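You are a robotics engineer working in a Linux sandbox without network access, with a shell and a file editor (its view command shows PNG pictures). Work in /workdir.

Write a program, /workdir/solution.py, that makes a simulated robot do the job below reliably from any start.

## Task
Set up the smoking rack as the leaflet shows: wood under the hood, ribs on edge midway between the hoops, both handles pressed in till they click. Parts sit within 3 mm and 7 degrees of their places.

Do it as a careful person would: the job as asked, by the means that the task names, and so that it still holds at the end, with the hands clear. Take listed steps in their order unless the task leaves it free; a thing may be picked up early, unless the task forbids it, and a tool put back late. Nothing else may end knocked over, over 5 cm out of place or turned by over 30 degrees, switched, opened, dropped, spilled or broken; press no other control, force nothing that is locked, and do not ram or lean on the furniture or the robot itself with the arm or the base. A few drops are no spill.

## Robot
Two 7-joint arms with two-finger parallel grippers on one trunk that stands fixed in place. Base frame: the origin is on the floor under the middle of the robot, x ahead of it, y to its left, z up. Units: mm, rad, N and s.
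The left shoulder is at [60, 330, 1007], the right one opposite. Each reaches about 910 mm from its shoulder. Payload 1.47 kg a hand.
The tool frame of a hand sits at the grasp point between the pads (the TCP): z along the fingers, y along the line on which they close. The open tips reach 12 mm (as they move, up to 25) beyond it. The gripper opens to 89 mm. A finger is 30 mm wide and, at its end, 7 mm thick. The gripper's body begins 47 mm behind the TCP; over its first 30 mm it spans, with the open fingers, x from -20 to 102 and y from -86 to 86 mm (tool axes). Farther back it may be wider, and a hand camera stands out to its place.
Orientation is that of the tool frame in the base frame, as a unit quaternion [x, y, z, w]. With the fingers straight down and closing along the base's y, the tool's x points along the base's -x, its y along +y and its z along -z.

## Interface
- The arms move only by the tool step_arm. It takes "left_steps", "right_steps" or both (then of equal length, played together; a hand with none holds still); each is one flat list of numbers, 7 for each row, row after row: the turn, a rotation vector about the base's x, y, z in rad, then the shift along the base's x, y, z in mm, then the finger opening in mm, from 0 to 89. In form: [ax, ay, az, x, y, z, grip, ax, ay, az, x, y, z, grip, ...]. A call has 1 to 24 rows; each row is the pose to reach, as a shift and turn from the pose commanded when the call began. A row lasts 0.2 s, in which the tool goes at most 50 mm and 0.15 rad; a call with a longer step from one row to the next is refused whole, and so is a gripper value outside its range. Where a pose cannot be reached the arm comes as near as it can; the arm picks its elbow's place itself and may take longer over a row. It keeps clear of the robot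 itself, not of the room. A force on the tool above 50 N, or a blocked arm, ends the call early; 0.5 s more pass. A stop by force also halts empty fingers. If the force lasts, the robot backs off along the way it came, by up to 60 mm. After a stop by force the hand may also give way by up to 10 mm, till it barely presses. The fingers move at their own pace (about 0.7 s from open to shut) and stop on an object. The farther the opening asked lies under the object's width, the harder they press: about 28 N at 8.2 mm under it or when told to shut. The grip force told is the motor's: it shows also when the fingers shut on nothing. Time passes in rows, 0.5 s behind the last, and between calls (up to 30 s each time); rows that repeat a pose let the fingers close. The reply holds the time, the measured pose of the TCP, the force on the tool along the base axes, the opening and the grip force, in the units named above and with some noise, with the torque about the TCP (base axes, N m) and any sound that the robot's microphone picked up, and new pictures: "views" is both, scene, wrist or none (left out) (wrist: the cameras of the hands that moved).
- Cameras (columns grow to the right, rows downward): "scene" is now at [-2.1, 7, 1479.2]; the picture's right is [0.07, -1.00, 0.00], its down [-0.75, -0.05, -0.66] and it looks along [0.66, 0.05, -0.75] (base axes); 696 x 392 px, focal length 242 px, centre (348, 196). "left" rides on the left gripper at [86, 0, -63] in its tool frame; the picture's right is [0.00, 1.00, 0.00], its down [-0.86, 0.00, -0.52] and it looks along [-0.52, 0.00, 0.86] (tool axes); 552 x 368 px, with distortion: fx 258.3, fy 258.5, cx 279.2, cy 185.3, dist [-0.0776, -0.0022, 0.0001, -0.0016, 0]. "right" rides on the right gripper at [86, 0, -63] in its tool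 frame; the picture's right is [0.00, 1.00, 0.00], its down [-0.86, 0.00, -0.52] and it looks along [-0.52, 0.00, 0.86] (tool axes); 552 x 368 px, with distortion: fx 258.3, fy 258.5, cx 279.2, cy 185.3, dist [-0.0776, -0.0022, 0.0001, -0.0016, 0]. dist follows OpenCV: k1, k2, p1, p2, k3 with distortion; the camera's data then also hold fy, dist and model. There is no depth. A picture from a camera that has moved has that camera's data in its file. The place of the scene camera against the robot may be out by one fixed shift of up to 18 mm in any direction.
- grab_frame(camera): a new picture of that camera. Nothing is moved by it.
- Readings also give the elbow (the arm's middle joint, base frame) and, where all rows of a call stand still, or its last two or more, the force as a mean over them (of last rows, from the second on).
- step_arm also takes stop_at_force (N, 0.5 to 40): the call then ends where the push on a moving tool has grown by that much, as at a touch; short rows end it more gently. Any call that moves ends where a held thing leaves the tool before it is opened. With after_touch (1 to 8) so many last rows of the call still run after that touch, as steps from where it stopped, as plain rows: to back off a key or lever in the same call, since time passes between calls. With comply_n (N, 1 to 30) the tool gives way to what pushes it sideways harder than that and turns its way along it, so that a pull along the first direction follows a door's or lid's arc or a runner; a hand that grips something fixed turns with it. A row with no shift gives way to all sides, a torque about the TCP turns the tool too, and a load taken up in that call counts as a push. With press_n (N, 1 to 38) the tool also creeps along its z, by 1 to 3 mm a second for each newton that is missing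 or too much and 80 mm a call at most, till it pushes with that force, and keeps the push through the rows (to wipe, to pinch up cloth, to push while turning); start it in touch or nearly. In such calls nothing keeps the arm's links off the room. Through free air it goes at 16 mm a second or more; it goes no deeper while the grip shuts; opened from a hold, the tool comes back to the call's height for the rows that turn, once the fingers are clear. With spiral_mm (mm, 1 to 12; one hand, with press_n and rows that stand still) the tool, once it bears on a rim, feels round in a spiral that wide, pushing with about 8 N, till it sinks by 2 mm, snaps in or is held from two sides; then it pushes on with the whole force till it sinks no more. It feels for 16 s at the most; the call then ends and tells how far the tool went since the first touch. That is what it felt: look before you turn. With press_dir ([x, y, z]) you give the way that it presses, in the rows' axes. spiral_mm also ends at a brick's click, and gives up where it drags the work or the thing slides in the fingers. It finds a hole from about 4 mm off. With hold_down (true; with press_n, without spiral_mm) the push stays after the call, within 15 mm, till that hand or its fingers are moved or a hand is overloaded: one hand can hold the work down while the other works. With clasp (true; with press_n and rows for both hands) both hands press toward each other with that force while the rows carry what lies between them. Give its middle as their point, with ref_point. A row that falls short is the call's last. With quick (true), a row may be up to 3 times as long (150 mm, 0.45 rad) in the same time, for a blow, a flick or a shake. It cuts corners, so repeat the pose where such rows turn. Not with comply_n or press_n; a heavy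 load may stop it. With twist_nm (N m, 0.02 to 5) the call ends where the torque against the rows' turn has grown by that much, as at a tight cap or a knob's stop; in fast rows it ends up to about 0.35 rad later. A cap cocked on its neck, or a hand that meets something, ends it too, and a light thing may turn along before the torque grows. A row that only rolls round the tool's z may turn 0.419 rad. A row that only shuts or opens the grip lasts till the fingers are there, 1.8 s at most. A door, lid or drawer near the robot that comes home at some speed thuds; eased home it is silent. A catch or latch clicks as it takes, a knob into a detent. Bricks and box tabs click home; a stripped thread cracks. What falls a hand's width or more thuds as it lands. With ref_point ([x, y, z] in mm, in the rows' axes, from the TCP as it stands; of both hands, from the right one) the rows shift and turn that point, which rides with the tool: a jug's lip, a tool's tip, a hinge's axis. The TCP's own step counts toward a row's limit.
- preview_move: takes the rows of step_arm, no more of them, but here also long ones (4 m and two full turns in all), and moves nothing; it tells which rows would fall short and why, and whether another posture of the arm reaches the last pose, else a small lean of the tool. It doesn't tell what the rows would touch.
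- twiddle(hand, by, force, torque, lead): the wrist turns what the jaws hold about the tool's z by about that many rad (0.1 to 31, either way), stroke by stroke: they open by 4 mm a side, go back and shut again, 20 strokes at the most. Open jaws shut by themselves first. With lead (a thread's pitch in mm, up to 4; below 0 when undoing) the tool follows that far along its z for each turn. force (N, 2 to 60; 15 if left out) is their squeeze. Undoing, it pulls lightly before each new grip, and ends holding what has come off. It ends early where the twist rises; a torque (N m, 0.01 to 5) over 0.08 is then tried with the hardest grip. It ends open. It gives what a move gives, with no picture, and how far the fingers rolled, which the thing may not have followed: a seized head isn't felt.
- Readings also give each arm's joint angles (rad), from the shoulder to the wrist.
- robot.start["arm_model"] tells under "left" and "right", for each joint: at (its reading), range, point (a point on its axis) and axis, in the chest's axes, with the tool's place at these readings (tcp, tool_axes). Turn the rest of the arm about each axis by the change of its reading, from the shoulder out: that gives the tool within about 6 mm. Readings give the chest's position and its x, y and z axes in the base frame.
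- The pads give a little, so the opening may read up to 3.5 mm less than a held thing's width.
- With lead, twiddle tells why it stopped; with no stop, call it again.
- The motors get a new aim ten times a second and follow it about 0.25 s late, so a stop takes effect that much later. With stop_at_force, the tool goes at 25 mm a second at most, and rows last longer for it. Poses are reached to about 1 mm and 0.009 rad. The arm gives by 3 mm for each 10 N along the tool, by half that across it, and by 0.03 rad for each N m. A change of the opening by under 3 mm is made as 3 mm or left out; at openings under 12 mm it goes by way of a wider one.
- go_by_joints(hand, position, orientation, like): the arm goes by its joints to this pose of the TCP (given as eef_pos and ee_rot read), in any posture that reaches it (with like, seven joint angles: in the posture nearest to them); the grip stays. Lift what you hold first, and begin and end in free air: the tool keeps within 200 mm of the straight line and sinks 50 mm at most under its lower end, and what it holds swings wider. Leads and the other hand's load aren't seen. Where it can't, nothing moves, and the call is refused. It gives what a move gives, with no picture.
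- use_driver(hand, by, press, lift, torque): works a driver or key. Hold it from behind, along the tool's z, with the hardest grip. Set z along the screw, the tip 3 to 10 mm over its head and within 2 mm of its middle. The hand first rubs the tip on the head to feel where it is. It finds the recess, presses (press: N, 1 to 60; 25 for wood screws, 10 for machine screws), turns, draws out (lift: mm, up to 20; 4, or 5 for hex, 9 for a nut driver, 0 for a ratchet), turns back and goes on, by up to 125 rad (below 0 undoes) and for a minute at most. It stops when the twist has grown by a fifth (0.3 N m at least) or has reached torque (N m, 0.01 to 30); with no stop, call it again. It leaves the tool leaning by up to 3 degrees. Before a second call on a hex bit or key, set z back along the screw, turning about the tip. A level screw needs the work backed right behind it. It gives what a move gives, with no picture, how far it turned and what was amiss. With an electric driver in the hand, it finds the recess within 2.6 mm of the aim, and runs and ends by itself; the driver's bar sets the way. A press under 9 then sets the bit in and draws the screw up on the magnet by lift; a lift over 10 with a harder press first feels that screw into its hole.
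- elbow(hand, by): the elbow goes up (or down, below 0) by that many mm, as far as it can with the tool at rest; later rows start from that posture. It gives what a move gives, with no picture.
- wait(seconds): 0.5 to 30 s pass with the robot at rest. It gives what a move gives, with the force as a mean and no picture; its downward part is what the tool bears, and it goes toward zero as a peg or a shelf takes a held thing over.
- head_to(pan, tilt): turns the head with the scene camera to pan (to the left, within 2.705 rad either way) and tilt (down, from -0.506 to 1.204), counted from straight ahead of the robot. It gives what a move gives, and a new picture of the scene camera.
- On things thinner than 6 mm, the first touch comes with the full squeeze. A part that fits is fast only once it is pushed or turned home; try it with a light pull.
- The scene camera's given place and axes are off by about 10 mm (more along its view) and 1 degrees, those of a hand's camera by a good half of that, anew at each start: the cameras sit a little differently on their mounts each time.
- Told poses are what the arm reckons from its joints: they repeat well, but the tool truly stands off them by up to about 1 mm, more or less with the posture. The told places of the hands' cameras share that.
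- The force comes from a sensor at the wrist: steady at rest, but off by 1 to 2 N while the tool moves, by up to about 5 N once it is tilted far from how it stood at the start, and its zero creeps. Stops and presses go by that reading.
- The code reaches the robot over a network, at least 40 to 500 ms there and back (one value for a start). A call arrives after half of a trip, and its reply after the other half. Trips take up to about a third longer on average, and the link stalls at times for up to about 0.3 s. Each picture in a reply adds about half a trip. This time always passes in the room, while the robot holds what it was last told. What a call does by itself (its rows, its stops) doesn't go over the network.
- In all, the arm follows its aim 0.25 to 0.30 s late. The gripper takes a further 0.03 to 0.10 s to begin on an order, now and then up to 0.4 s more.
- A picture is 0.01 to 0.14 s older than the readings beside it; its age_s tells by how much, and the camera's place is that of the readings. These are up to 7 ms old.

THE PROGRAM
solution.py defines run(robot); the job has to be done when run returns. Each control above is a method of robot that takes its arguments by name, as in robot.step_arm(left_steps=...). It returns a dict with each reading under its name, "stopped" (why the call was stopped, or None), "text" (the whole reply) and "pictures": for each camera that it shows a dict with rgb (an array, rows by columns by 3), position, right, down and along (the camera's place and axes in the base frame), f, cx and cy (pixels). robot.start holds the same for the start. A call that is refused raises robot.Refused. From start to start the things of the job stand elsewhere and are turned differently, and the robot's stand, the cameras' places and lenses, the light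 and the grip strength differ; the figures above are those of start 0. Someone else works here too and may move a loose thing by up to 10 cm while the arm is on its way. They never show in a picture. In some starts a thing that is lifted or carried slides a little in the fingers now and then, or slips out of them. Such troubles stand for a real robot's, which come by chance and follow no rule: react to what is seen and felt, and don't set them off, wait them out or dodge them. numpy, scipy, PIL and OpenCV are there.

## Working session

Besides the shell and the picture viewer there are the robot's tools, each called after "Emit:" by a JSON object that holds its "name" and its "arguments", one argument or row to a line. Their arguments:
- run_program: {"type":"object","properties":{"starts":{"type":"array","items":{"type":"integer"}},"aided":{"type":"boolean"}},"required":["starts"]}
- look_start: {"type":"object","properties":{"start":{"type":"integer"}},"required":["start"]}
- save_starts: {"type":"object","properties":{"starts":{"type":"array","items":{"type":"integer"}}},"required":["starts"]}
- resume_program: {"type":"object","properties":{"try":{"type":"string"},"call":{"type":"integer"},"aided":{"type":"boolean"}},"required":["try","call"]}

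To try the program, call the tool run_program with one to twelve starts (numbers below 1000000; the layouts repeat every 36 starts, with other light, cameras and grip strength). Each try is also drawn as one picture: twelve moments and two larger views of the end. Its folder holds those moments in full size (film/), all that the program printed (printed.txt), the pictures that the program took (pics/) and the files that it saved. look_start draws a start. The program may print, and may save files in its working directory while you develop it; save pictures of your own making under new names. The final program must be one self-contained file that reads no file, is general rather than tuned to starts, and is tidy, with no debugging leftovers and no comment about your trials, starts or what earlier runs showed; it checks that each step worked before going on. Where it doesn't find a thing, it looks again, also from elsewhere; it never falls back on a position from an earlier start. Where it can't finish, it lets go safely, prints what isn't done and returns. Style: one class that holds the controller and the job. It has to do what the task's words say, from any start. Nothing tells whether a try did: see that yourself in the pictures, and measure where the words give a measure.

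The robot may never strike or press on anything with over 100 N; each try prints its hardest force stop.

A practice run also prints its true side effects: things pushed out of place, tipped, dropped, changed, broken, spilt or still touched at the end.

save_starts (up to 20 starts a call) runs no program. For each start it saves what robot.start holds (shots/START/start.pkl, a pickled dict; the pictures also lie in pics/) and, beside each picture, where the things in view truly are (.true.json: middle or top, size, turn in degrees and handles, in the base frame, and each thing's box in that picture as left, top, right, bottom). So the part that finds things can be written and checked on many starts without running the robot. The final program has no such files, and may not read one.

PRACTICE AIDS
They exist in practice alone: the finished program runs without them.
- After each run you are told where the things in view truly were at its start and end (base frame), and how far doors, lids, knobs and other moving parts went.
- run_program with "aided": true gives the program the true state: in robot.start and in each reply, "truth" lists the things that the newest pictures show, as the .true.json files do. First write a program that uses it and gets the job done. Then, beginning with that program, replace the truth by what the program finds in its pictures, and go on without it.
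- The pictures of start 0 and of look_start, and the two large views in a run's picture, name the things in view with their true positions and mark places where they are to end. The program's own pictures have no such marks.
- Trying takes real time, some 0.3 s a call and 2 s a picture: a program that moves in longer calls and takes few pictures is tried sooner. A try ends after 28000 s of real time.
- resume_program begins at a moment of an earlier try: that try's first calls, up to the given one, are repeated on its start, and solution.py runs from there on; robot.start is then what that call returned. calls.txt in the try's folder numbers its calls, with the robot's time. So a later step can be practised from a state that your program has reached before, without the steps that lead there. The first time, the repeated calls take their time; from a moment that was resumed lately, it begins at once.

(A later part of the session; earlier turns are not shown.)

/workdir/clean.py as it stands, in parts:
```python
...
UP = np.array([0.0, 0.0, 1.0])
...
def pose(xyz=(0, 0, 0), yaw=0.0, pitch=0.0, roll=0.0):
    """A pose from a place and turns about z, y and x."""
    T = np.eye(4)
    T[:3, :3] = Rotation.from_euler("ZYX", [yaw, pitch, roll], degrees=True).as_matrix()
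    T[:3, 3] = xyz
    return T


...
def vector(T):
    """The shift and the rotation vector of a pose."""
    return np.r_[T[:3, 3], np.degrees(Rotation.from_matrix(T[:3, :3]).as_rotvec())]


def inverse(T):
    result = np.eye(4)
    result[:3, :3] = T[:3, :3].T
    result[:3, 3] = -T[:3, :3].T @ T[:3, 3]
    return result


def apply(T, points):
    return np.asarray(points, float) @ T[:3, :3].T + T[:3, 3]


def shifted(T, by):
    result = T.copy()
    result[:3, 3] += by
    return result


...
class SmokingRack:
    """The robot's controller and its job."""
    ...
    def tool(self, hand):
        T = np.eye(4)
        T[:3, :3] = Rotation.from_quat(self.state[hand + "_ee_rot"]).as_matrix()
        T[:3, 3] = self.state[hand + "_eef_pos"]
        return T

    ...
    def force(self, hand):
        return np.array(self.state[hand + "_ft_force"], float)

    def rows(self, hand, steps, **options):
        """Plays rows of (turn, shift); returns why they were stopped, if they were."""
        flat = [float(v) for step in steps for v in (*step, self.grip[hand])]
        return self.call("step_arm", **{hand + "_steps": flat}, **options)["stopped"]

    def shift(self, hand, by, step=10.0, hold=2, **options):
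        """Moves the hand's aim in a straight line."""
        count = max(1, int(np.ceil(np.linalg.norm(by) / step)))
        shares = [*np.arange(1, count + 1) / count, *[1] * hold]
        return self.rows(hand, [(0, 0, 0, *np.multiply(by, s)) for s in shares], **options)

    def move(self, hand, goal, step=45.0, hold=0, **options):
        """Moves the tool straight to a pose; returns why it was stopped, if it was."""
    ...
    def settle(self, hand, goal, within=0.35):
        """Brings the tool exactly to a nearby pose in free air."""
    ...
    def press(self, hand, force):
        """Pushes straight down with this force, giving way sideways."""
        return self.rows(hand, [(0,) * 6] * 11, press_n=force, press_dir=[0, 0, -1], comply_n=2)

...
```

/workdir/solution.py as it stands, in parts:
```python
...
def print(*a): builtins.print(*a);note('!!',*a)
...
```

```bash
cd /workdir; cut -c1-170 runs/014_start73/notes.txt
```

```text
 claim[4] handle 1s ['- far', '[0.  0.7 1.4] y0 t0/0']
 claim[4] hoop 1s ['[ 0.3  0.5 -1.2] y1 t1/0', '[ 1.4  1.5 -0.3] y1 t3/0', '[-0.   0.2  1.6] y1 t2/0', '[0.4 0.2 1.6] y0 t0/0', '[ 1.  -0.1  1.7] y0 t0/0']
 claim[4] rib 12s ['[-0.3 -0.1  0.1] y0 t0/0', '[ 0.1 -0.1  0.2] y0 t0/0', '[ 0.3 -0.1  0.2] y0 t0/0', '[-0.4 -0.3  0.5] y0 t0/0']
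 claim[4] hood 23s ['[ 1.  -1.2  1.4] y0 t0/0']
 claim[4] chunk 2s ['[ 0.1 -0.  -0.2] y0 t0/90', '[ 0.5 -0.4  0.1] y-1 t0/0', '[-0.1  0.5 -0.2] y-0 t0/0', '[ 0.3 -0.   0.3] y0 t3/0']
survey [ 0.9 -0.2  1.6] y0 t0/0 [array([ 3.1, -1.5, -8.1, -0.4,  0.8,  0.3]), array([  3.7,   4.3, -12.3,  -0.5,  -1. ,   0.3])]
  refit[50] bring pan 0.65 0.9 [ 0.4 -0.  -0.2  0. ] [ 1.3 -0.2  1.4] y0 t0/0
  locate[50] bring chunk 0.77 2.0 0.97 [-1.2  1.5  0.7] y0 t3/0  
 PICK[52] chunk left lean 18 roll 0 cost 0.9 [548.9 -98.8 754.7] -> (55.5, 103.0)
  still[60] chunk 0.41 [-0.4 -0.5 -0.1 -0.   0.1 -0.8] 
  still[62] chunk 0.36 [-1.5 -0.4 -0.1 -0.1  0.1 -1. ] 
  inhand[68] chunk [-0.4 -0.4 -0.1 -0.1  1.6 -0.2] err [-0.   0.5  0.7] y0 t2/3 nominal [-0.4  0.9  0.8] y0 t0/3
  refit[68] put pan 0.70 0.5 [-0.4  0.3  0.2  0. ] [0.9 0.1 1.7] y0 t0/0
  feel[72] -0.2 [-0.2 -0.2 -0.2]
  refit[78] check pan 0.57 1.6 [ 0.  -0.1 -0.   0. ] [ 0.9 -0.1  1.7] y0 t0/0
  locate[78] check chunk 0.76 2.0 0.97 [-0.7  1.9  0.8] y1 t0/0 [ 1.   0.4 -1.2] 
  refit[82] bring pan 0.68 0.6 [-0.2 -0.7  0.1 -0.1] [ 0.7 -0.7  1.7] y0 t0/0
  locate[82] bring chunk 0.77 2.0 0.98 [1.4 0.8 1.3] y0 t3/0  
 PICK[84] chunk left lean 28 roll 0 cost 2.0 [ 573.6 -267.5  765.3] -> (18.5, 103.0)
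  still[91] chunk 0.60 [-0.1 -0.3 -0.1  0.1 -0.   0.5] 
  still[93] chunk 0.48 [-0.3  0.  -0.2 -0.  -0.1  0.6] 
  inhand[99] chunk [-0.8 -0.4 -2.3 -0.   1.3 -0.3] err [ 0.7  0.5 -0.5] y0 t1/3 nominal [1.5 0.9 1.8] y0 t0/3
  refit[99] put pan 0.67 0.5 [0.3 0.7 0.2 0.1] [1.  0.  1.9] y0 t0/0
  feel[103] -0.4 [-0.2 -0.3 -0.1]
  refit[109] check pan 0.58 1.7 [ 0.1  0.1 -0.4  0. ] [1.1 0.1 1.5] y0 t0/0
  locate[109] check chunk 0.69 2.0 0.97 [1.6 0.3 0.2] y-0 t0/0 [ 1.6  1.  -1.4] 
  locate[109] check chunk 0.66 1.8 0.95 [-1.   1.4  0.8] y-0 t0/0  
  refit[115] bring pan 0.64 0.2 [-1.5 -1.8 -0.5 -0.2] [-0.4 -1.7  1. ] y0 t0/0
  locate[115] bring chunk 0.76 2.0 0.98 [ 0.1 -0.1 -1.2] y0 t0/0  
 PICK[117] chunk right lean 28 roll 0 cost 1.4 [ 578.1 -384.1  762.8] -> (-18.5, 103.0)
  still[124] chunk 0.59 [-0.9  0.  -0.  -0.   0.1  0.4] 
  still[129] chunk 0.65 [-0.7 -0.  -0.2  0.   0.2  0.6] 
  inhand[135] chunk [-0.9  0.2  0.9 -0.   0.2  0.1] err [-0.2  0.4 -1.1] y1 t0/0 nominal [ 0.7  0.2 -2. ] y0 t0/0
  refit[135] put pan 0.69 0.6 [ 0.   1.2 -0.5  0.1] [-0.4 -0.5  0.5] y0 t0/0
  feel[137] 0.4 [ 0.3 -0.2  0. ]
  refit[143] check pan 0.67 1.6 [ 0.3 -0.3 -0.4 -0. ] [-0.1 -0.8  0.1] y0 t0/0
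  locate[143] check chunk 0.49 1.9 0.92 [ 0.  -0.9 -0.8] y0 t0/0  
  locate[143] check chunk 0.59 2.0 0.97 [ 0.7 -0.4 -0.5] y-1 t0/0 [ 0.6  0.4 -1. ] 
  locate[143] check chunk 0.68 1.7 0.95 [0.3 0.5 0.1] y1 t0/0  
  locate[147] bring chunk 0.78 2.0 0.94 [ 0.8  0.1 -0.5] y0 t3/90  
 PICK[149] chunk right lean 18 roll 0 cost 0.8 [ 617.2 -491.8  753.5] -> (-55.5, 103.0)
  still[157] chunk 0.44 [-0.4 -0.1 -0.  -0.   0.1 -0.1] 
  still[161] chunk 0.35 [-0.5 -0.4 -0.1 -0.   0.1  0.6] 
  inhand[167] chunk [ 0.3  0.1  0.6 -0.   3.8  0. ] err [ 0.3 -0.1 -0.2] y0 t4/91 nominal [ 0.4 -0.3 -0.8] y0 t0/91
  refit[167] put pan 0.68 0.6 [-0.2  0.3  0.3  0. ] [-0.3 -0.6  0.4] y0 t0/0
  feel[171] 0.5 [ 0.2 -0.9  0.3]
  refit[177] check pan 0.64 1.4 [-0.  -0.1 -0.1 -0. ] [-0.3 -0.7  0.3] y0 t0/0
  locate[177] check chunk 0.61 2.0 0.97 [ 0.1  0.8 -0.4] y-1 t0/90 [ 0.8 -0.3 -1. ] 
  locate[177] check chunk 0.52 1.7 0.95 [ 0.  -0.7 -0.8] y1 t0/0  
  locate[177] check chunk 0.51 1.7 0.92 [ 0.  -0.6 -0.4] y2 t0/0  
  refit[183] bring pan 0.55 0.2 [3.1 2.3 0.8 1.2] [2.8 1.6 1.1] y1 t0/0
  refit[183] bring board 0.86 1.0 [-0.4 -0.2  0.   0. ] 
  locate[183] bring hood 0.61 2.0 1.00 [ 0.8 -0.8  1.8] y0 t0/0  
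 PICK[187] hood left lean 18 roll 0 cost 1.3 [589.8 292.8 769.8] -> (0, 103.0)
  still[196] hood 0.58 [-0.1 -0.5 -0.4 -0.  -0.1 -0.1] 
  still[200] hood 0.45 [-0.1 -0.4 -0.5  0.   0.5 -0.1] 
  inhand[206] hood [-0.7 -0.7 -0.2  0.   0.2 -0.1] err [0.5 0.1 1. ] y0 t1/0 nominal [1.2 0.7 1.3] y0 t0/0
  refit[206] put pan 0.66 0.4 [-2.  -1.7  0.7 -1. ] [ 0.9 -0.2  1.8] y0 t0/0
  feel[209] 10.4 [-0.2  0.3 -1.4]
  feel[213] 9.3 [-0.3 -0.2 -1.8]
  feel[217] 0.2 [ 2.5 -0.2 -0.8]
  refit[223] check pan 0.64 1.3 [ 0.1  0.1 -0.2  0. ] [ 0.9 -0.   1.6] y0 t0/0
  locate[223] check hood 0.57 2.0 1.00 [1.4 0.6 1.6] y0 t0/0 [-1.   0.6 -0.4] 
  refit[229] bring pan 0.68 0.7 [0.1 0.1 0.2 0.1] [1.1 0.1 1.8] y0 t0/0
  refit[229] bring board 0.86 0.9 [ 0.3 -0.1  0.  -0. ] 
  locate[229] bring hoop 0.59 2.0 1.00 [ 0.   0.3 -0. ] y-0 t2/0  
 PICK[233] hoop left lean 48 roll 0 cost 2.5 [709.  223.3 775. ] -> (0, -114.0)
  still[242] hoop 0.53 [-0.  -0.2  0.  -0.2 -0.   0.5] 
  still[244] hoop 0.43 [-0.1 -0.3 -0.   0.1  0.   0.7] 
  inhand[251] hoop [-0.   0.2  0.   2.4  0.  -0.3] err [ 0.3  0.3 -0.1] y-0 t2/1 nominal [ 0.3  0.1 -0.1] y0 t0/1
  refit[251] put pan 0.71 0.4 [-0.6 -0.8  0.1 -0.1] [ 0.5 -0.7  2. ] y0 t0/0
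  feel[255] 3.0 [0.3 0.8 3.3]
  press[256] 16 [ 0.2 -2.5 -3.3] [-0.3  0.7 14.7] 
  press[257] 1 [-0.2  0.  -3.2] [0.  0.  2.3] 
  refit[263] check pan 0.66 1.2 [ 0.6  0.1 -0.4  0. ] [ 1.  -0.6  1.6] y0 t0/0
  locate[263] check hoop 0.68 2.0 1.00 [ 1.4 -0.5  0.1] y0 t1/0 [-0.2  0.1 -1.4] 
  refit[269] bring pan 0.67 0.9 [-0.2  0.7  0.1  0. ] [0.8 0.1 1.7] y0 t0/0
  refit[269] bring board 0.79 0.9 [-0.2  0.1 -0.2  0. ] 
  locate[269] bring hoop 0.56 2.0 1.00 [ 0.9  0.8 -0.1] y0 t1/0  
 PICK[273] hoop left lean 38 roll 0 cost 1.7 [708.9 187.8 774.9] -> (0, -70.0)
  still[282] hoop 0.50 [-0.1 -0.5 -0.   0.1 -0.   0.2] 
  still[287] hoop 0.51 [-0.2 -0.3 -0.   0.2 -0.   1.2] 
  inhand[293] hoop [-0.  -0.4  0.  -0.3 -0.  -0.2] err [ 1.4 -0.4  0.3] y-0 t1/0 nominal [1.4 0.  0.3] y0 t0/0
  refit[293] put pan 0.71 0.4 [-0.1 -0.2  0.4 -0. ] [ 0.7 -0.2  2. ] y0 t0/0
  feel[297] 6.1 [ 0.6 -0.5 -1.7]
  press[298] 16 [ 0.3 -3.1 -3. ] [-2.3  0.8 13.9] 
  press[299] 1 [ 0.2 -0.9 -2.9] [ 1.5 -0.3  2.5] 
  refit[305] check pan 0.64 1.2 [ 0.1 -0.2 -0.2 -0. ] [ 0.8 -0.3  1.9] y0 t0/0
  locate[305] check hoop 0.69 2.0 1.00 [0.9 0.  1.2] y0 t1/0  
  locate[305] check hoop 0.67 2.0 1.00 [ 1.6 -0.2  0.9] y1 t1/1 [ 0.4 -0.9 -1. ] 
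  refit[311] bring pan 0.71 0.5 [ 0.4  0.7 -0.1  0.1] [1.3 0.4 1.8] y0 t0/0
  refit[311] bring board 0.77 1.2 [ 0.3  0.1 -0.   0. ] 
  locate[311] bring hoop 0.55 2.0 1.00 [ 0.2  0.5 -1.5] y1 t2/0  
 PICK[315] hoop left lean 28 roll 0 cost 0.8 [710.2 295.5 773.5] -> (0, -26.0)
  still[323] hoop 0.46 [ 0.1  0.6  0.   0.2  0.  -0.6] 
  still[325] hoop 0.51 [-0.1  0.1  0.  -0.   0.  -0.9] 
  inhand[331] hoop [ 0.   0.1 -0.  -0.3  0.  -0.1] err [ 0.   0.5 -1.7] y0 t0/1 nominal [ 0.   0.5 -1.7] y0 t0/1
  refit[331] put pan 0.73 0.5 [-0.5 -0.6  0.2 -0.1] [ 0.7 -0.2  1.9] y0 t0/0
  feel[335] 6.4 [-0.1 -0.3 -0.8]
  press[336] 16 [-1.  -2.9 -3.7] [-3.2  1.3 14.1] 
  press[337] 1 [-1.3 -0.6 -3.8] [ 3.4 -0.2  1.5] 
  refit[343] check pan 0.68 1.1 [ 0.2  0.  -0.2  0. ] [ 1.  -0.2  1.7] y0 t0/0
  locate[343] check hoop 0.71 2.0 1.00 [ 0.8 -0.3  1. ] y-0 t2/1 [-0.3 -1.2 -0.8] 
  locate[343] check hoop 0.68 2.0 1.00 [ 0.5 -0.5  0.3] y0 t1/0  
  locate[343] check hoop 0.71 2.0 1.00 [ 2.  -0.1  1.4] y0 t1/1  
  refit[349] bring pan 0.69 0.5 [0.2 0.3 0.1 0.1] [1.2 0.1 1.8] y0 t0/0
  refit[349] bring board 0.72 1.4 [-0.2 -0.   0.1 -0. ] 
  locate[349] bring hoop 0.59 2.0 1.00 [ 1.   0.3 -1.4] y1 t1/0  
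 PICK[353] hoop left lean 18 roll 0 cost 0.0 [710.  259.2 773.6] -> (0, 18.0)
  still[362] hoop 0.64 [ 0.1  0.3 -0.   0.4  0.  -0.4] 
  still[364] hoop 0.69 [ 0.   0.5 -0.   0.4  0.  -0.7] 
  inhand[370] hoop [ 0.  -0.2 -0.   0.5  0.  -0.7] err [ 0.9  0.  -1.3] y-0 t1/1 nominal [ 0.9  0.3 -1.3] y0 t0/1
  refit[370] put pan 0.76 0.5 [-0.3 -0.4 -0.  -0.1] [ 0.9 -0.2  1.8] y0 t0/0
  feel[374] 7.2 [ 0.3 -1.1 -0.2]
  press[375] 16 [ 0.1 -2.3 -3.8] [-3.8  0.6 15.8] 
  press[376] 1 [-0.6 -0.2 -3.6] [0.8 0.1 0.8] 
  refit[382] check pan 0.65 1.1 [-0.   0.3 -0.   0.1] [0.9 0.  1.7] y0 t0/0
  locate[382] check hoop 0.68 2.0 1.00 [1.4 0.9 0.6] y-0 t2/1  
  locate[382] check hoop 0.75 2.0 1.00 [1.2 0.3 0.5] y-0 t1/0 [ 0.4  0.2 -1.2] 
  locate[382] check hoop 0.72 2.0 1.00 [ 0.9 -0.6 -1.4] y1 t1/0  
  locate[382] check hoop 0.66 2.0 1.00 [1.  1.4 1. ] y0 t3/1  
  refit[388] bring pan 0.69 0.3 [-0.   0.2 -0.2 -0. ] [0.9 0.2 1.6] y0 t0/0
  refit[388] bring board 0.73 1.5 [-0.2  0.1 -0.   0. ] 
  locate[388] bring hoop 0.52 2.0 1.00 [ 0.4  1.2 -1.3] y1 t3/0  
 PICK[392] hoop left lean 18 roll 12 cost 3.0 [710.4 332.2 773.7] -> (0, 62.0)
  still[401] hoop 0.57 [-0.1  0.2  0.  -0.1  0.  -0.6] 
  still[406] hoop 0.59 [-0.4  0.2  0.1 -0.1 -0.1 -0.5] 
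  inhand[412] hoop [-0.   0.  -0.  -0.4  0.  -0.6] err [ 0.2  1.4 -1. ] y-1 t0/3 nominal [ 0.2  1.4 -1. ] y-1 t0/3
  refit[412] put pan 0.74 0.3 [ 0.  -0.6  0.1  0. ] [ 0.9 -0.3  1.7] y0 t0/0
  feel[416] 9.1 [ 0.4 -0.6  0.1]
  press[417] 16 [-0.6 -1.5 -2.1] [-4.   0.3 14.6] 
  press[418] 1 [-1.2  0.4 -2. ] [ 3.5 -0.7  0.8] 
  refit[424] check pan 0.72 1.0 [-0.2  0.3 -0.1  0. ] [ 0.7 -0.1  1.5] y0 t0/0
  locate[424] check hoop 0.69 2.0 1.00 [0.5 1.8 0.7] y-0 t4/1  
  locate[424] check hoop 0.70 2.0 1.00 [0.3 0.2 0.5] y-0 t1/1 [ 0.   0.3 -0.9] 
  locate[424] check hoop 0.65 2.0 1.00 [0.2 0.7 0.4] y-1 t3/0  
  locate[424] check hoop 0.65 2.0 1.00 [1.  0.7 1.6] y0 t0/1  
  refit[430] bring pan 0.76 0.5 [-1.  -0.9 -1.2 -0.1] [-0.3 -1.   0.4] y0 t0/0
  locate[430] bring rib 0.51 2.0 0.68 [-0.5 -0.5 -0.2] y0 t0/0  
 PICK[432] rib right lean 28 roll 0 cost 0.9 [ 697.5 -298.5  778.8] -> (0, 40.0)
  still[438] rib 0.57 [-0.  -0.1  0.2 -0.   0.1  0.1] 
  still[443] rib 0.54 [-0.2 -0.1  0.3  0.   0.1  0.1] 
  inhand[449] rib [-0.3 -0.2  1.1  0.   0.3  0.2] err [-0.  -0.8  0.8] y0 t0/1 nominal [ 0.2 -0.6 -0.3] y0 t0/1
  refit[449] put pan 0.70 0.4 [ 0.1  0.3 -0.  -0. ] [-0.2 -0.7  0.3] y0 t0/0
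  feel[453] 0.4 [ 0.3 -1.  -1.3]
  refit[458] check pan 0.73 0.9 [-0.2 -0.1 -0.2  0. ] [-0.4 -0.8  0.2] y0 t0/0
  locate[458] check rib 0.65 1.7 0.80 [-0.4 -0.7  0.1] y-0 t0/0 [ 1.2  0.1 -0.1] 
  refit[462] bring pan 0.73 0.7 [ 0.3 -0.1  0.  -0.1] [-0.1 -0.8  0.2] y0 t0/0
  locate[462] bring rib 0.58 2.0 0.76 [-0.3 -0.7  0.2] y-0 t0/0  
 PICK[464] rib right lean 18 roll 0 cost 0.2 [ 732.7 -203.7  779.2] -> (0, -4.0)
  still[471] rib 0.63 [ 0.  -0.2  0.2 -0.1 -0.   0.1] 
  still[473] rib 0.56 [-0.1 -0.3  0.2  0.1  0.1  0.1] 
  inhand[479] rib [-1.5 -0.1 -1.4 -0.1  1.3  0. ] err [-0.9 -0.2 -1. ] y0 t1/0 nominal [ 0.6 -0.1  0.4] y0 t0/0
  refit[479] put pan 0.73 0.4 [0.  0.2 0.3 0. ] [-0.1 -0.6  0.5] y0 t0/0
  feel[483] -0.4 [ 0.3 -0.6 -1.7]
  refit[488] check pan 0.72 0.8 [-0.2 -0.4 -0.3  0. ] [-0.2 -1.   0.2] y0 t0/0
  locate[488] check rib 0.63 1.7 0.80 [ 0.4 -0.6  0.4] y0 t0/0 [1.6 0.3 0.2] 
  refit[492] bring pan 0.73 0.3 [-0.1  0.2  0.2  0.1] [-0.3 -0.8  0.4] y0 t0/0
  locate[492] bring rib 0.51 2.0 0.66 [-0.1 -0.3  0.5] y0 t0/0  
 PICK[494] rib right lean 18 roll 0 cost 1.1 [ 696.8 -360.3  779.5] -> (0, -48.0)
  still[498] rib 0.62 [ 0.3 -0.6  0.1 -0.   0.1 -0. ] 
  still[500] rib 0.57 [-0.2 -0.2  0.2 -0.   0.2 -0.1] 
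  inhand[506] rib [-0.3 -0.7 -0.5 -0.1  0.5 -0.1] err [ 0.1 -1.4  0.1] y-1 t1/0 nominal [ 0.4 -0.6  0.6] y-0 t0/0
  refit[506] put pan 0.73 0.3 [-0.1 -0.  -0.1 -0.1] [-0.3 -0.8  0.3] y0 t0/0
  feel[510] 0.1 [ 0.3 -0.7 -1.5]
  refit[515] check pan 0.73 0.7 [-0.  -0.1 -0.1 -0. ] [-0.4 -0.9  0.2] y0 t0/0
  locate[515] check rib 0.67 1.7 0.79 [-0.4 -0.9  0.4] y-0 t0/0 [ 0.7 -0.1  0.2] 
  refit[519] bring pan 0.78 0.2 [-0.   0.1  0.   0.1] [-0.4 -0.8  0.2] y0 t0/0
  locate[519] bring rib 0.53 2.0 0.68 [-0.  -0.4  0.6] y0 t0/0  
 PICK[521] rib right lean 18 roll 0 cost 1.1 [ 695.9 -422.4  779.6] -> (0, -92.0)
  still[527] rib 0.62 [ 0.4 -0.1  0.   0.1  0.1 -0.1] 
  still[529] rib 0.57 [ 0.2 -0.3  0.  -0.1 -0.  -0.1] 
  inhand[535] rib [ 1.7 -0.3  0.2 -0.1 -0.1 -0.1] err [-0.4 -0.3  0.6] y0 t0/0 nominal [-2.1 -0.   0.3] y0 t0/0
  feel[539] -0.4 [ 0.2 -0.5 -1.8]
  refit[544] check pan 0.74 0.6 [ 0.  -0.1  0.1 -0. ] [-0.4 -0.9  0.2] y0 t0/0
  locate[544] check rib 0.62 1.7 0.82 [-0.6 -0.9  0. ] y-1 t0/0 [-0.7  2.  -0.2] 
  refit[550] bring board 0.72 1.2 [ 0.1 -0.1 -0.2  0. ] 
  locate[550] bring handle 0.60 2.0 0.96 - far  
 PICK[554] handle left lean 48 roll 0 cost 3.9 [711.1 417.6 795.1] -> (0, -146.0)
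  still[560] handle 0.70 [-0.6  0.4 -0.3  0.2 -0.4 -0.2] 
  still[565] handle 0.58 [-0.6 -0.2 -0.4 -0.2 -0.3  0.1] 
  inhand[574] handle [-0.1  0.3 -0.   0.4 -0.  -0.4] err - far nominal - far
  feel[578] 2.3 [0.5 0.2 0.7]
  refit[585] check pan 0.75 0.3 [1.1 0.5 1.5 0.1] [ 0.7 -0.4  1.7] y0 t0/0
  locate[585] check handle 0.58 2.0 0.98 - far [ 0.2 -0.1  1.7] 
  press[598] 10 [22.   1.5 23.9] [-0.1 -0.3  9.6] 
  press[599] 16 [22.4  1.9 23.5] [-1.4 -0.4 16.7] 
   [600] press press snap None
  press[600] 22 [21.9  1.2 21.5] [-1.2 -1.4 22.2] 
  press[601] 1 [19.1  0.7 22. ] [ 1.7 -0.1  1.9] 
  refit[606] bring board 0.69 1.6 [ 0.2 -0.2  0.2 -0. ] 
  locate[606] bring handle 0.57 2.0 0.94 [0.9 0.4 1.4] y0 t0/0  
 PICK[610] handle left lean 18 roll 0 cost 0.0 [710.9 373.4 795.4] -> (0, 146.0)
  still[615] handle 0.59 [ 0.4  0.  -0.6  0.1  0.1 -0.5] 
  still[618] handle 0.53 [ 0.1  0.3 -0.5  0.  -0.  -0.3] 
  inhand[624] handle [ 0.  -0.3 -0.   0.  -0.   0.5] err [1.2 1.2 0.7] y1 t0/1 nominal [1.2 1.6 0.8] y0 t0/1
  feel[628] 0.8 [ 0.3 -0.3 -0.1]
  refit[635] check pan 0.76 0.3 [ 0.2  0.6 -0.2  0. ] [0.9 0.1 1.5] y0 t0/0
  locate[635] check handle 0.61 2.0 0.97 [0.6 0.1 1.2] y-0 t1/0 [-0.3 -0.   0.8] 
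  press[647] 10 [13.8 -0.9 22.4] [-0.6 -0.1  9.8] 
   [648] press press snap None
  press[648] 16 [12.9  0.5 21. ] [-1.8  0.9 15.3] 
  press[649] 1 [10.6  0.1 21.2] [ 1.  -0.4  0.9] 
!! The rack is set up.
END t 1030.3 calls 651 pics 132
```

View /workdir/runs/014_start73/film.png

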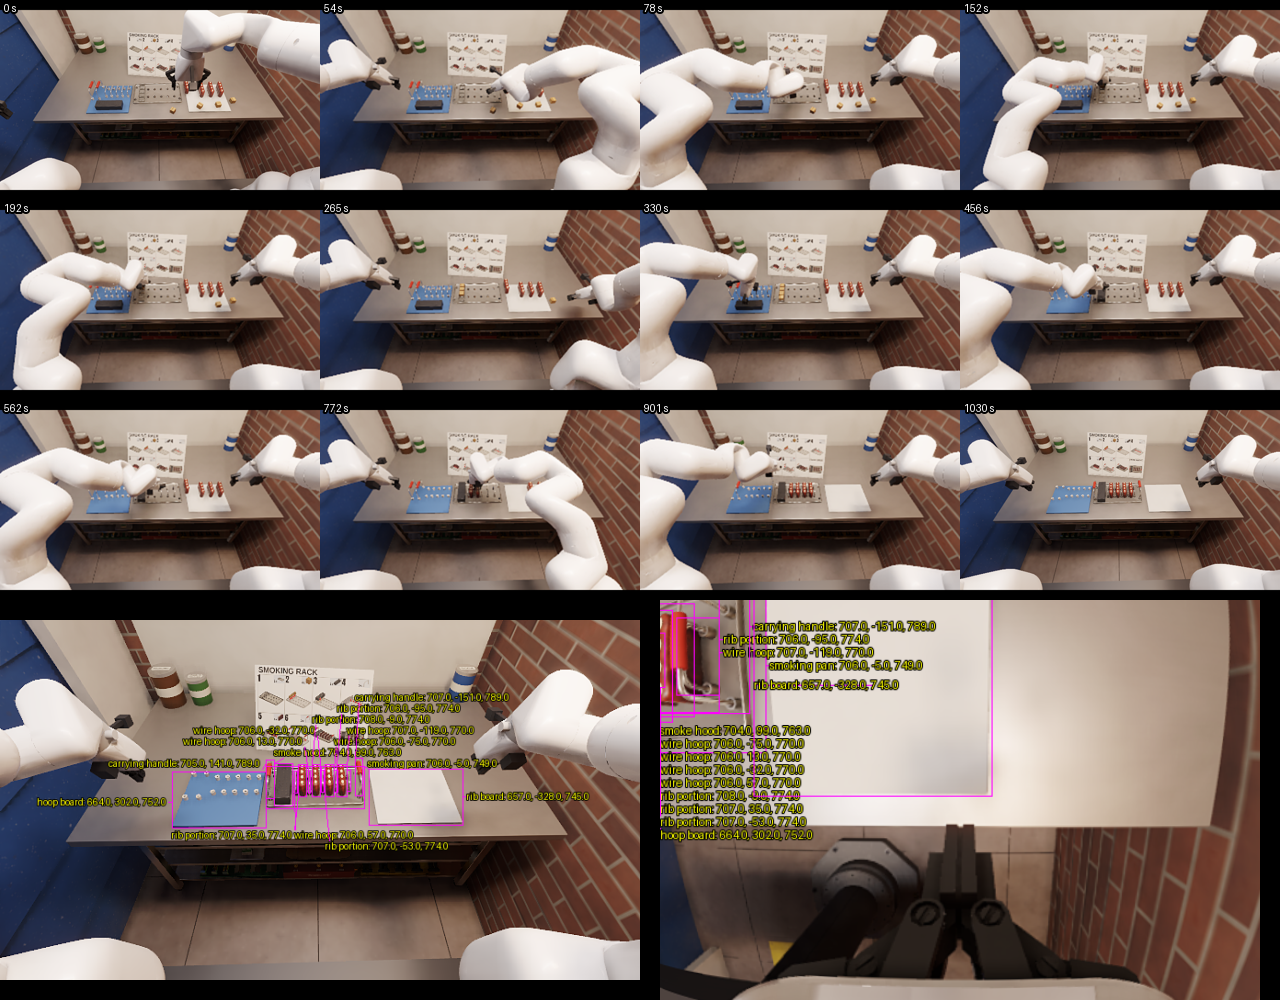

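```bash
cd /workdir; sed -n 205,220p runs/014_start73/calls.txt | tr '\n' ';'; cat clean.py > solution.py; cat >> solution.py <<'EOF'

def run(robot):
    np.set_printoptions(precision=1,suppress=True)
    s=SmokingRack(robot);h='left';s.grip[h]=39
    s.shift(h,(1,0,2),hold=3);T=s.tool(h);z=s.force(h);print(T[:3,3],z)
    for d in ((1,0,0),(-1,0,0),(0,1,0),(0,-1,0)):
        o=[]
        for k in range(1,9):
            s.move(h,shifted(T,np.array(d)*k*.6),hold=3)
            f=(s.force(h)-z)@d;o.append('%.1f:%.1f'%((s.tool(h)-T)[:3,3]@d,f))
            if f<-3: break
        print(d,*o);s.move(h,T,hold=3);s.move(h,T,hold=3)
EOF
```

```text
205 351.3 s step_arm;206 351.5 s grab_frame;207 353.1 s step_arm;208 354.4 s step_arm;209 357.4 s step_arm;210 359.0 s step_arm;211 360.3 s step_arm;212 361.6 s step_arm;213 364.6 s step_arm;214 366.1 s step_arm;215 367.5 s step_arm;216 368.8 s step_arm;217 372.3 s step_arm;218 374.1 s step_arm;219 376.2 s step_arm;220 377.1 s step_arm;
```

Emit:
{"name": "resume_program", "arguments": {
  "try": "014_start73",
  "call": 217
}}

```text
start 73: the program ran to its end; ended at 418 s after 30 calls; force stops 0; side effects: smoke hood is still touched; picture: runs/015_start73/film.png
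truly, at the start (base frame, mm): smoking pan middle [706.0, -5.0, 749.0], turned -90.0 degrees; hickory chunk middle [547.0, -99.0, 754.0], turned 147.0 degrees; hickory chunk middle [572.0, -267.0, 764.0], turned -136.0 degrees; hickory chunk middle [578.0, -384.0, 764.0], turned -84.0 degrees; hickory chunk middle [617.0, -491.0, 754.0], turned -173.0 degrees; smoke hood middle [589.0, 292.0, 768.0], turned -1.0 degrees; wire hoop middle [708.0, 187.0, 775.0], turned -91.0 degrees; wire hoop middle [709.0, 223.0, 775.0], turned -91.0 degrees; wire hoop middle [709.0, 259.0, 775.0], turned -91.0 degrees; wire hoop middle [710.0, 295.0, 775.0], turned -91.0 degrees; wire hoop middle [710.0, 331.0, 775.0], turned -91.0 degrees; rib portion middle [733.0, -203.0, 779.0], turned -89.0 degrees; rib portion middle [698.0, -298.0, 779.0], turned -91.0 degrees; rib portion middle [697.0, -360.0, 779.0], turned -93.0 degrees; rib portion middle [696.0, -422.0, 779.0], turned -95.0 degrees; carrying handle middle [711.0, 373.0, 794.0], turned -91.0 degrees
truly, at the end (base frame, mm): smoking pan middle [705.0, -6.0, 749.0], turned -90.0 degrees; hickory chunk middle [760.0, 97.0, 759.0], turned -180.0 degrees; smoke hood middle [705.0, 97.0, 767.0], turned -90.0 degrees; wire hoop middle [708.0, 187.0, 775.0], turned -91.0 degrees; wire hoop middle [709.0, 223.0, 775.0], turned -91.0 degrees; wire hoop middle [709.0, 259.0, 775.0], turned -91.0 degrees; wire hoop middle [710.0, 295.0, 775.0], turned -91.0 degrees; wire hoop middle [710.0, 331.0, 775.0], turned -91.0 degrees; rib portion middle [733.0, -203.0, 779.0], turned -89.0 degrees; rib portion middle [698.0, -298.0, 779.0], turned -91.0 degrees; rib portion middle [697.0, -360.0, 779.0], turned -93.0 degrees;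 rib portion middle [696.0, -422.0, 779.0], turned -95.0 degrees; carrying handle middle [711.0, 373.0, 794.0], turned -91.0 degrees; carrying handle middle [711.0, 417.0, 794.0], turned -91.0 degrees; hoop board middle [664.0, 302.0, 752.0], turned -91.0 degrees; rib board middle [657.0, -328.0, 745.0], turned -91.0 degrees
[702.2  98.8 789.8] [ 0.5  0.2 -1.7]
(1, 0, 0) 1.1:-0.6 1.2:-0.6 1.2:-0.7 1.9:-1.8 3.0:-3.4
(-1, 0, 0) 0.1:-2.5 1.3:-2.4 1.3:-2.6 3.0:-2.0 3.8:-0.2 3.8:-0.3 4.1:-2.5 4.6:-2.4
(0, 1, 0) 0.3:-1.1 0.1:-3.0 0.3:-4.1
(0, -1, 0) -0.5:2.8 -0.3:2.5 0.5:0.4 1.3:-2.3 1.8:-3.6
```

```bash
cd /workdir; cat clean.py > solution.py; cat >> solution.py <<'EOF'

def run(robot):
    np.set_printoptions(precision=2,suppress=True)
    s=SmokingRack(robot);h='left';s.grip[h]=39
    T=s.tool(h);z=s.force(h);print(T[:3,3],z)
    s.shift(h,-28*UP,step=4,stop_at_force=5);print('dev',vector(s.tool(h)@inverse(T))[3:],(s.tool(h)-T)[:3,3])
    A=shifted(T,-28*UP)
    for off in ((0,0,0),(2,0,0),(0,2,0),(-2.5,-2,0)):
        G=shifted(A,off);s.move(h,G,step=8,hold=2);s.settle(h,G);print('off',off,'dev',vector(s.tool(h)@inverse(T))[3:],(s.tool(h)-A)[:3,3])
        s.shift(h,-17*UP,step=3,stop_at_force=4);print('  touch',(s.tool(h)-A)[:3,3],s.force(h)-z,s.state[h+'_moment'])
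        if (s.tool(h)-A)[2,3]>-12:
            t=s.state['t'];r=s.rows(h,[(0,)*6]*4,press_n=9,press_dir=[0,0,-1],spiral_mm=4);print('  spiral',(s.tool(h)-A)[:3,3],s.force(h)-z,r,s.state['t']-t,s.state['text'][-260:])
            s.press(h,1)
        s.shift(h,(0,0,A[2,3]-s.tool(h)[2,3]),step=4)
EOF
```

```text
(no output)
```

Emit:
{"name": "resume_program", "arguments": {
  "try": "014_start73",
  "call": 208
}}

```text
start 73: the program ran to its end; ended at 436 s after 31 calls; force stops 0; side effects: smoke hood is still touched; picture: runs/016_start73/film.png
truly, at the start (base frame, mm): smoking pan middle [706.0, -5.0, 749.0], turned -90.0 degrees; hickory chunk middle [547.0, -99.0, 754.0], turned 147.0 degrees; hickory chunk middle [572.0, -267.0, 764.0], turned -136.0 degrees; hickory chunk middle [578.0, -384.0, 764.0], turned -84.0 degrees; hickory chunk middle [617.0, -491.0, 754.0], turned -173.0 degrees; smoke hood middle [589.0, 292.0, 768.0], turned -1.0 degrees; wire hoop middle [708.0, 187.0, 775.0], turned -91.0 degrees; wire hoop middle [709.0, 223.0, 775.0], turned -91.0 degrees; wire hoop middle [709.0, 259.0, 775.0], turned -91.0 degrees; wire hoop middle [710.0, 295.0, 775.0], turned -91.0 degrees; wire hoop middle [710.0, 331.0, 775.0], turned -91.0 degrees; rib portion middle [733.0, -203.0, 779.0], turned -89.0 degrees; rib portion middle [698.0, -298.0, 779.0], turned -91.0 degrees; rib portion middle [697.0, -360.0, 779.0], turned -93.0 degrees; rib portion middle [696.0, -422.0, 779.0], turned -95.0 degrees; carrying handle middle [711.0, 373.0, 794.0], turned -91.0 degrees
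truly, at the end (base frame, mm): smoking pan middle [702.0, -6.0, 749.0], turned -89.0 degrees; hickory chunk middle [758.0, 98.0, 759.0], turned -179.0 degrees; hickory chunk middle [721.0, 98.0, 759.0], turned -90.0 degrees; hickory chunk middle [683.0, 97.0, 759.0], turned -90.0 degrees; hickory chunk middle [647.0, 96.0, 759.0], turned -180.0 degrees; smoke hood middle [702.0, 98.0, 784.0], turned -89.0 degrees; wire hoop middle [708.0, 187.0, 775.0], turned -91.0 degrees; wire hoop middle [709.0, 223.0, 775.0], turned -91.0 degrees; wire hoop middle [709.0, 259.0, 775.0], turned -91.0 degrees; wire hoop middle [710.0, 295.0, 775.0], turned -91.0 degrees; wire hoop middle [710.0, 331.0, 775.0], turned -91.0 degrees; rib portion middle [733.0, -203.0, 779.0], turned -89.0 degrees; rib portion middle [698.0, -298.0, 779.0], turned -91.0 degrees; rib portion middle [697.0, -360.0, 779.0], turned -93.0 degrees; rib portion middle [696.0, -422.0, 779.0], turned -95.0 degrees; carrying handle middle [711.0, 373.0, 794.0], turned -91.0 degrees
[703.5  98.1 833.4] [ 0.   0.  -1.6]
dev [-0.    0.13 -0.  ] [  0.4   0.  -28.2]
off (0, 0, 0) dev [-0.    0.13 -0.  ] [ 0.1 -0.2  0. ]
  touch [ 0.5 -0.3 -5.8] [-0.7  0.3  0.2] [-0.02, 0.02, 0.01]
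  spiral [  1.3   1.  -19.6] [-1.5  6.   9.1] None 17.899999999999977 ts allow a turn about the tool's z of: [4.014, -3.142]
the left tool went since the first touch: [0.6, 0.9, -2.1]
chest position: [-0.2, -0.0, 1007.0]
chest axes: [[1.0, 0.0, 0.0002], [0.0, 1.0, -0.0001], [-0.0002, 0.0001, 1.0]]
head pan, tilt: [-0.037, 0.843]
off (2, 0, 0) dev [ 0.28  0.13 -0.3 ] [ 1.4 -0.3 -0.2]
  touch [ 2.1 -0.4 -7.4] [0.4 0.  1.7] [0.02, -0.06, 0.03]
  spiral [  2.6   1.6 -14.1] [ 0.1 -0.3  1.3] stopped in row 4 (left hand): it sank and bears again, or is held from two sides; the commanded pose is now the measured one 5.0 4]
chest position: [-0.0, -0.1, 1007.0]
chest axes: [[1.0, 0.0, 0.0], [0.0, 1.0, 0.0], [0.0, 0.0, 1.0]]
head pan, tilt: [-0.037, 0.843]
stopped in row 4 (left hand): it sank and bears again, or is held from two sides; the commanded pose is now the measured one
off (0, 2, 0) dev [ 0.02 -0.11 -0.11] [ 0.   1.6 -0.5]
  touch [  0.5   1.4 -12.6] [0.  0.  0.5] [0.01, 0.01, 0.01]
off (-2.5, -2, 0) dev [0.21 0.25 0.15] [-1.7 -2.2 -0.3]
  touch [-2.1 -2.3 -4.4] [0.1 0.1 0.8] [0.04, -0.1, 0.03]
  spiral [ -4.    0.2 -20.9] [ 0.1 -0.1  1.3] stopped in row 4 (left hand): it sank and bears again, or is held from two sides; the commanded pose is now the measured one 10.600000000000023 6]
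chest position: [-0.0, -0.1, 1007.0]
chest axes: [[1.0, 0.0, 0.0], [0.0, 1.0, 0.0], [0.0, 0.0, 1.0]]
head pan, tilt: [-0.037, 0.843]
stopped in row 4 (left hand): it sank and bears again, or is held from two sides; the commanded pose is now the measured one
```

```bash
cd /workdir; cat clean.py > solution.py; cat >> solution.py <<'EOF'

def run(robot):
    np.set_printoptions(precision=1,suppress=True)
    s=SmokingRack(robot);h='left';s.grip[h]=0
    T=s.tool(h);z=s.force(h);A=shifted(T,-30*UP)
    top=pose(apply(A,(0,0,10)))
    for off,pitch in (((3,0,0),0),((0,3,0),0),((-3,-2,0),0),((0,0,0),5),((0,0,0),-5),((0,0,0),0)):
        G=shifted(top@pose(pitch=pitch)@inverse(top)@A,off);s.move(h,shifted(G,24*UP),step=8,hold=2);s.settle(h,shifted(G,24*UP))
        s.shift(h,-24*UP,step=3,stop_at_force=4);o=['off',off,pitch,'touch',(s.tool(h)-G)[:3,3]]
        if (s.tool(h)-G)[2,3]>9:
            t=s.state['t'];r=s.rows(h,[(0,)*6]*4,press_n=9,press_dir=[0,0,-1],spiral_mm=5);o+=['spiral',(s.tool(h)-G)[:3,3],s.force(h)-z,(r or '')[30:70],'%.0fs'%(s.state['t']-t)]
        s.press(h,16);s.press(h,1);o+=['pressed',(s.tool(h)-G)[:3,3]]
        s.shift(h,26*UP,step=4);tr=robot.grab_frame(camera=h)['truth']
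        t=min((t for t in tr if 'hoop' in t['name']),key=lambda t:np.linalg.norm(t['centre']-s.tool(h)[:3,3]))
        print(*o,'inhand',t['centre']-s.tool(h)[:3,3],t['tilt'],[t['centre'] for t in tr if 'pan' in t['name']])
EOF
```

```text
(no output)
```

Emit:
{"name": "resume_program", "arguments": {
  "try": "014_start73",
  "call": 296,
  "aided": true
}}

```text
start 73: the program ran to its end; ended at 610 s after 54 calls; force stops 0; side effects: smoke hoop0 is still touched; picture: runs/017_start73/film.png
truly, at the start (base frame, mm): smoking pan middle [706.0, -5.0, 749.0], turned -90.0 degrees; hickory chunk middle [547.0, -99.0, 754.0], turned 147.0 degrees; hickory chunk middle [572.0, -267.0, 764.0], turned -136.0 degrees; hickory chunk middle [578.0, -384.0, 764.0], turned -84.0 degrees; hickory chunk middle [617.0, -491.0, 754.0], turned -173.0 degrees; smoke hood middle [589.0, 292.0, 768.0], turned -1.0 degrees; wire hoop middle [708.0, 187.0, 775.0], turned -91.0 degrees; wire hoop middle [709.0, 223.0, 775.0], turned -91.0 degrees; wire hoop middle [709.0, 259.0, 775.0], turned -91.0 degrees; wire hoop middle [710.0, 295.0, 775.0], turned -91.0 degrees; wire hoop middle [710.0, 331.0, 775.0], turned -91.0 degrees; rib portion middle [733.0, -203.0, 779.0], turned -89.0 degrees; rib portion middle [698.0, -298.0, 779.0], turned -91.0 degrees; rib portion middle [697.0, -360.0, 779.0], turned -93.0 degrees; rib portion middle [696.0, -422.0, 779.0], turned -95.0 degrees; carrying handle middle [711.0, 373.0, 794.0], turned -91.0 degrees
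truly, at the end (base frame, mm): smoking pan middle [703.0, 2.0, 749.0], turned -90.0 degrees; smoke hood middle [703.0, 105.0, 763.0], turned -90.0 degrees; wire hoop middle [708.0, -85.0, 783.0], turned -87.0 degrees; wire hoop middle [703.0, -112.0, 770.0], turned -90.0 degrees; wire hoop middle [710.0, 331.0, 775.0], turned -91.0 degrees; rib portion middle [733.0, -203.0, 779.0], turned -89.0 degrees; rib portion middle [698.0, -298.0, 779.0], turned -91.0 degrees; rib portion middle [697.0, -360.0, 779.0], turned -93.0 degrees; rib portion middle [696.0, -422.0, 779.0], turned -95.0 degrees; rib board middle [657.0, -328.0, 745.0], turned -91.0 degrees; smoking leaflet middle [979.0, -3.0, 873.0], turned -98.0 degrees; hoop board middle [664.0, 302.0, 752.0], turned -91.0 degrees
off (3, 0, 0) 0 touch [-0.2 -0.6 11.3] spiral [-3.8 -1.8 -4.3] [0.2 0.  1.4] it sank and bears again, or is held from 6s pressed [-4.3 -1.3 -5.2] inhand [  7.9  -0.6 -31. ] 1 [[704.0, -5.0, 749.0]]
off (0, 3, 0) 0 touch [ 0.4 -0.5  9.3] spiral [ 5.8 -2.2  1.9] [-2.1  7.4  8.1]  18s pressed [ 4.4 -0.7  1.3] inhand [  4.    0.6 -29.9] 7 [[703.0, 2.0, 749.0]]
off (-3, -2, 0) 0 touch [-0.3 -0.4 -0.4] pressed [-4.  -0.3 -3.6] inhand [  5.   -0.7 -29.3] 5 [[703.0, 2.0, 749.0]]
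off (0, 0, 0) 5 touch [-0.3 -1.   0.1] pressed [-3.3 -0.2 -1.8] inhand [  3.3  -3.3 -29.7] 13 [[703.0, 2.0, 749.0]]
off (0, 0, 0) -5 touch [0.4 0.4 0.2] pressed [-1.7  1.4 -7.8] inhand [  7.1  -5.8 -27.5] 17 [[703.0, 2.0, 749.0]]
off (0, 0, 0) 0 touch [-1.1  0.   1. ] pressed [  2.    8.5 -29.3] inhand [  7.5 -17.3 -18.8] 57 [[703.0, 2.0, 749.0]]
```

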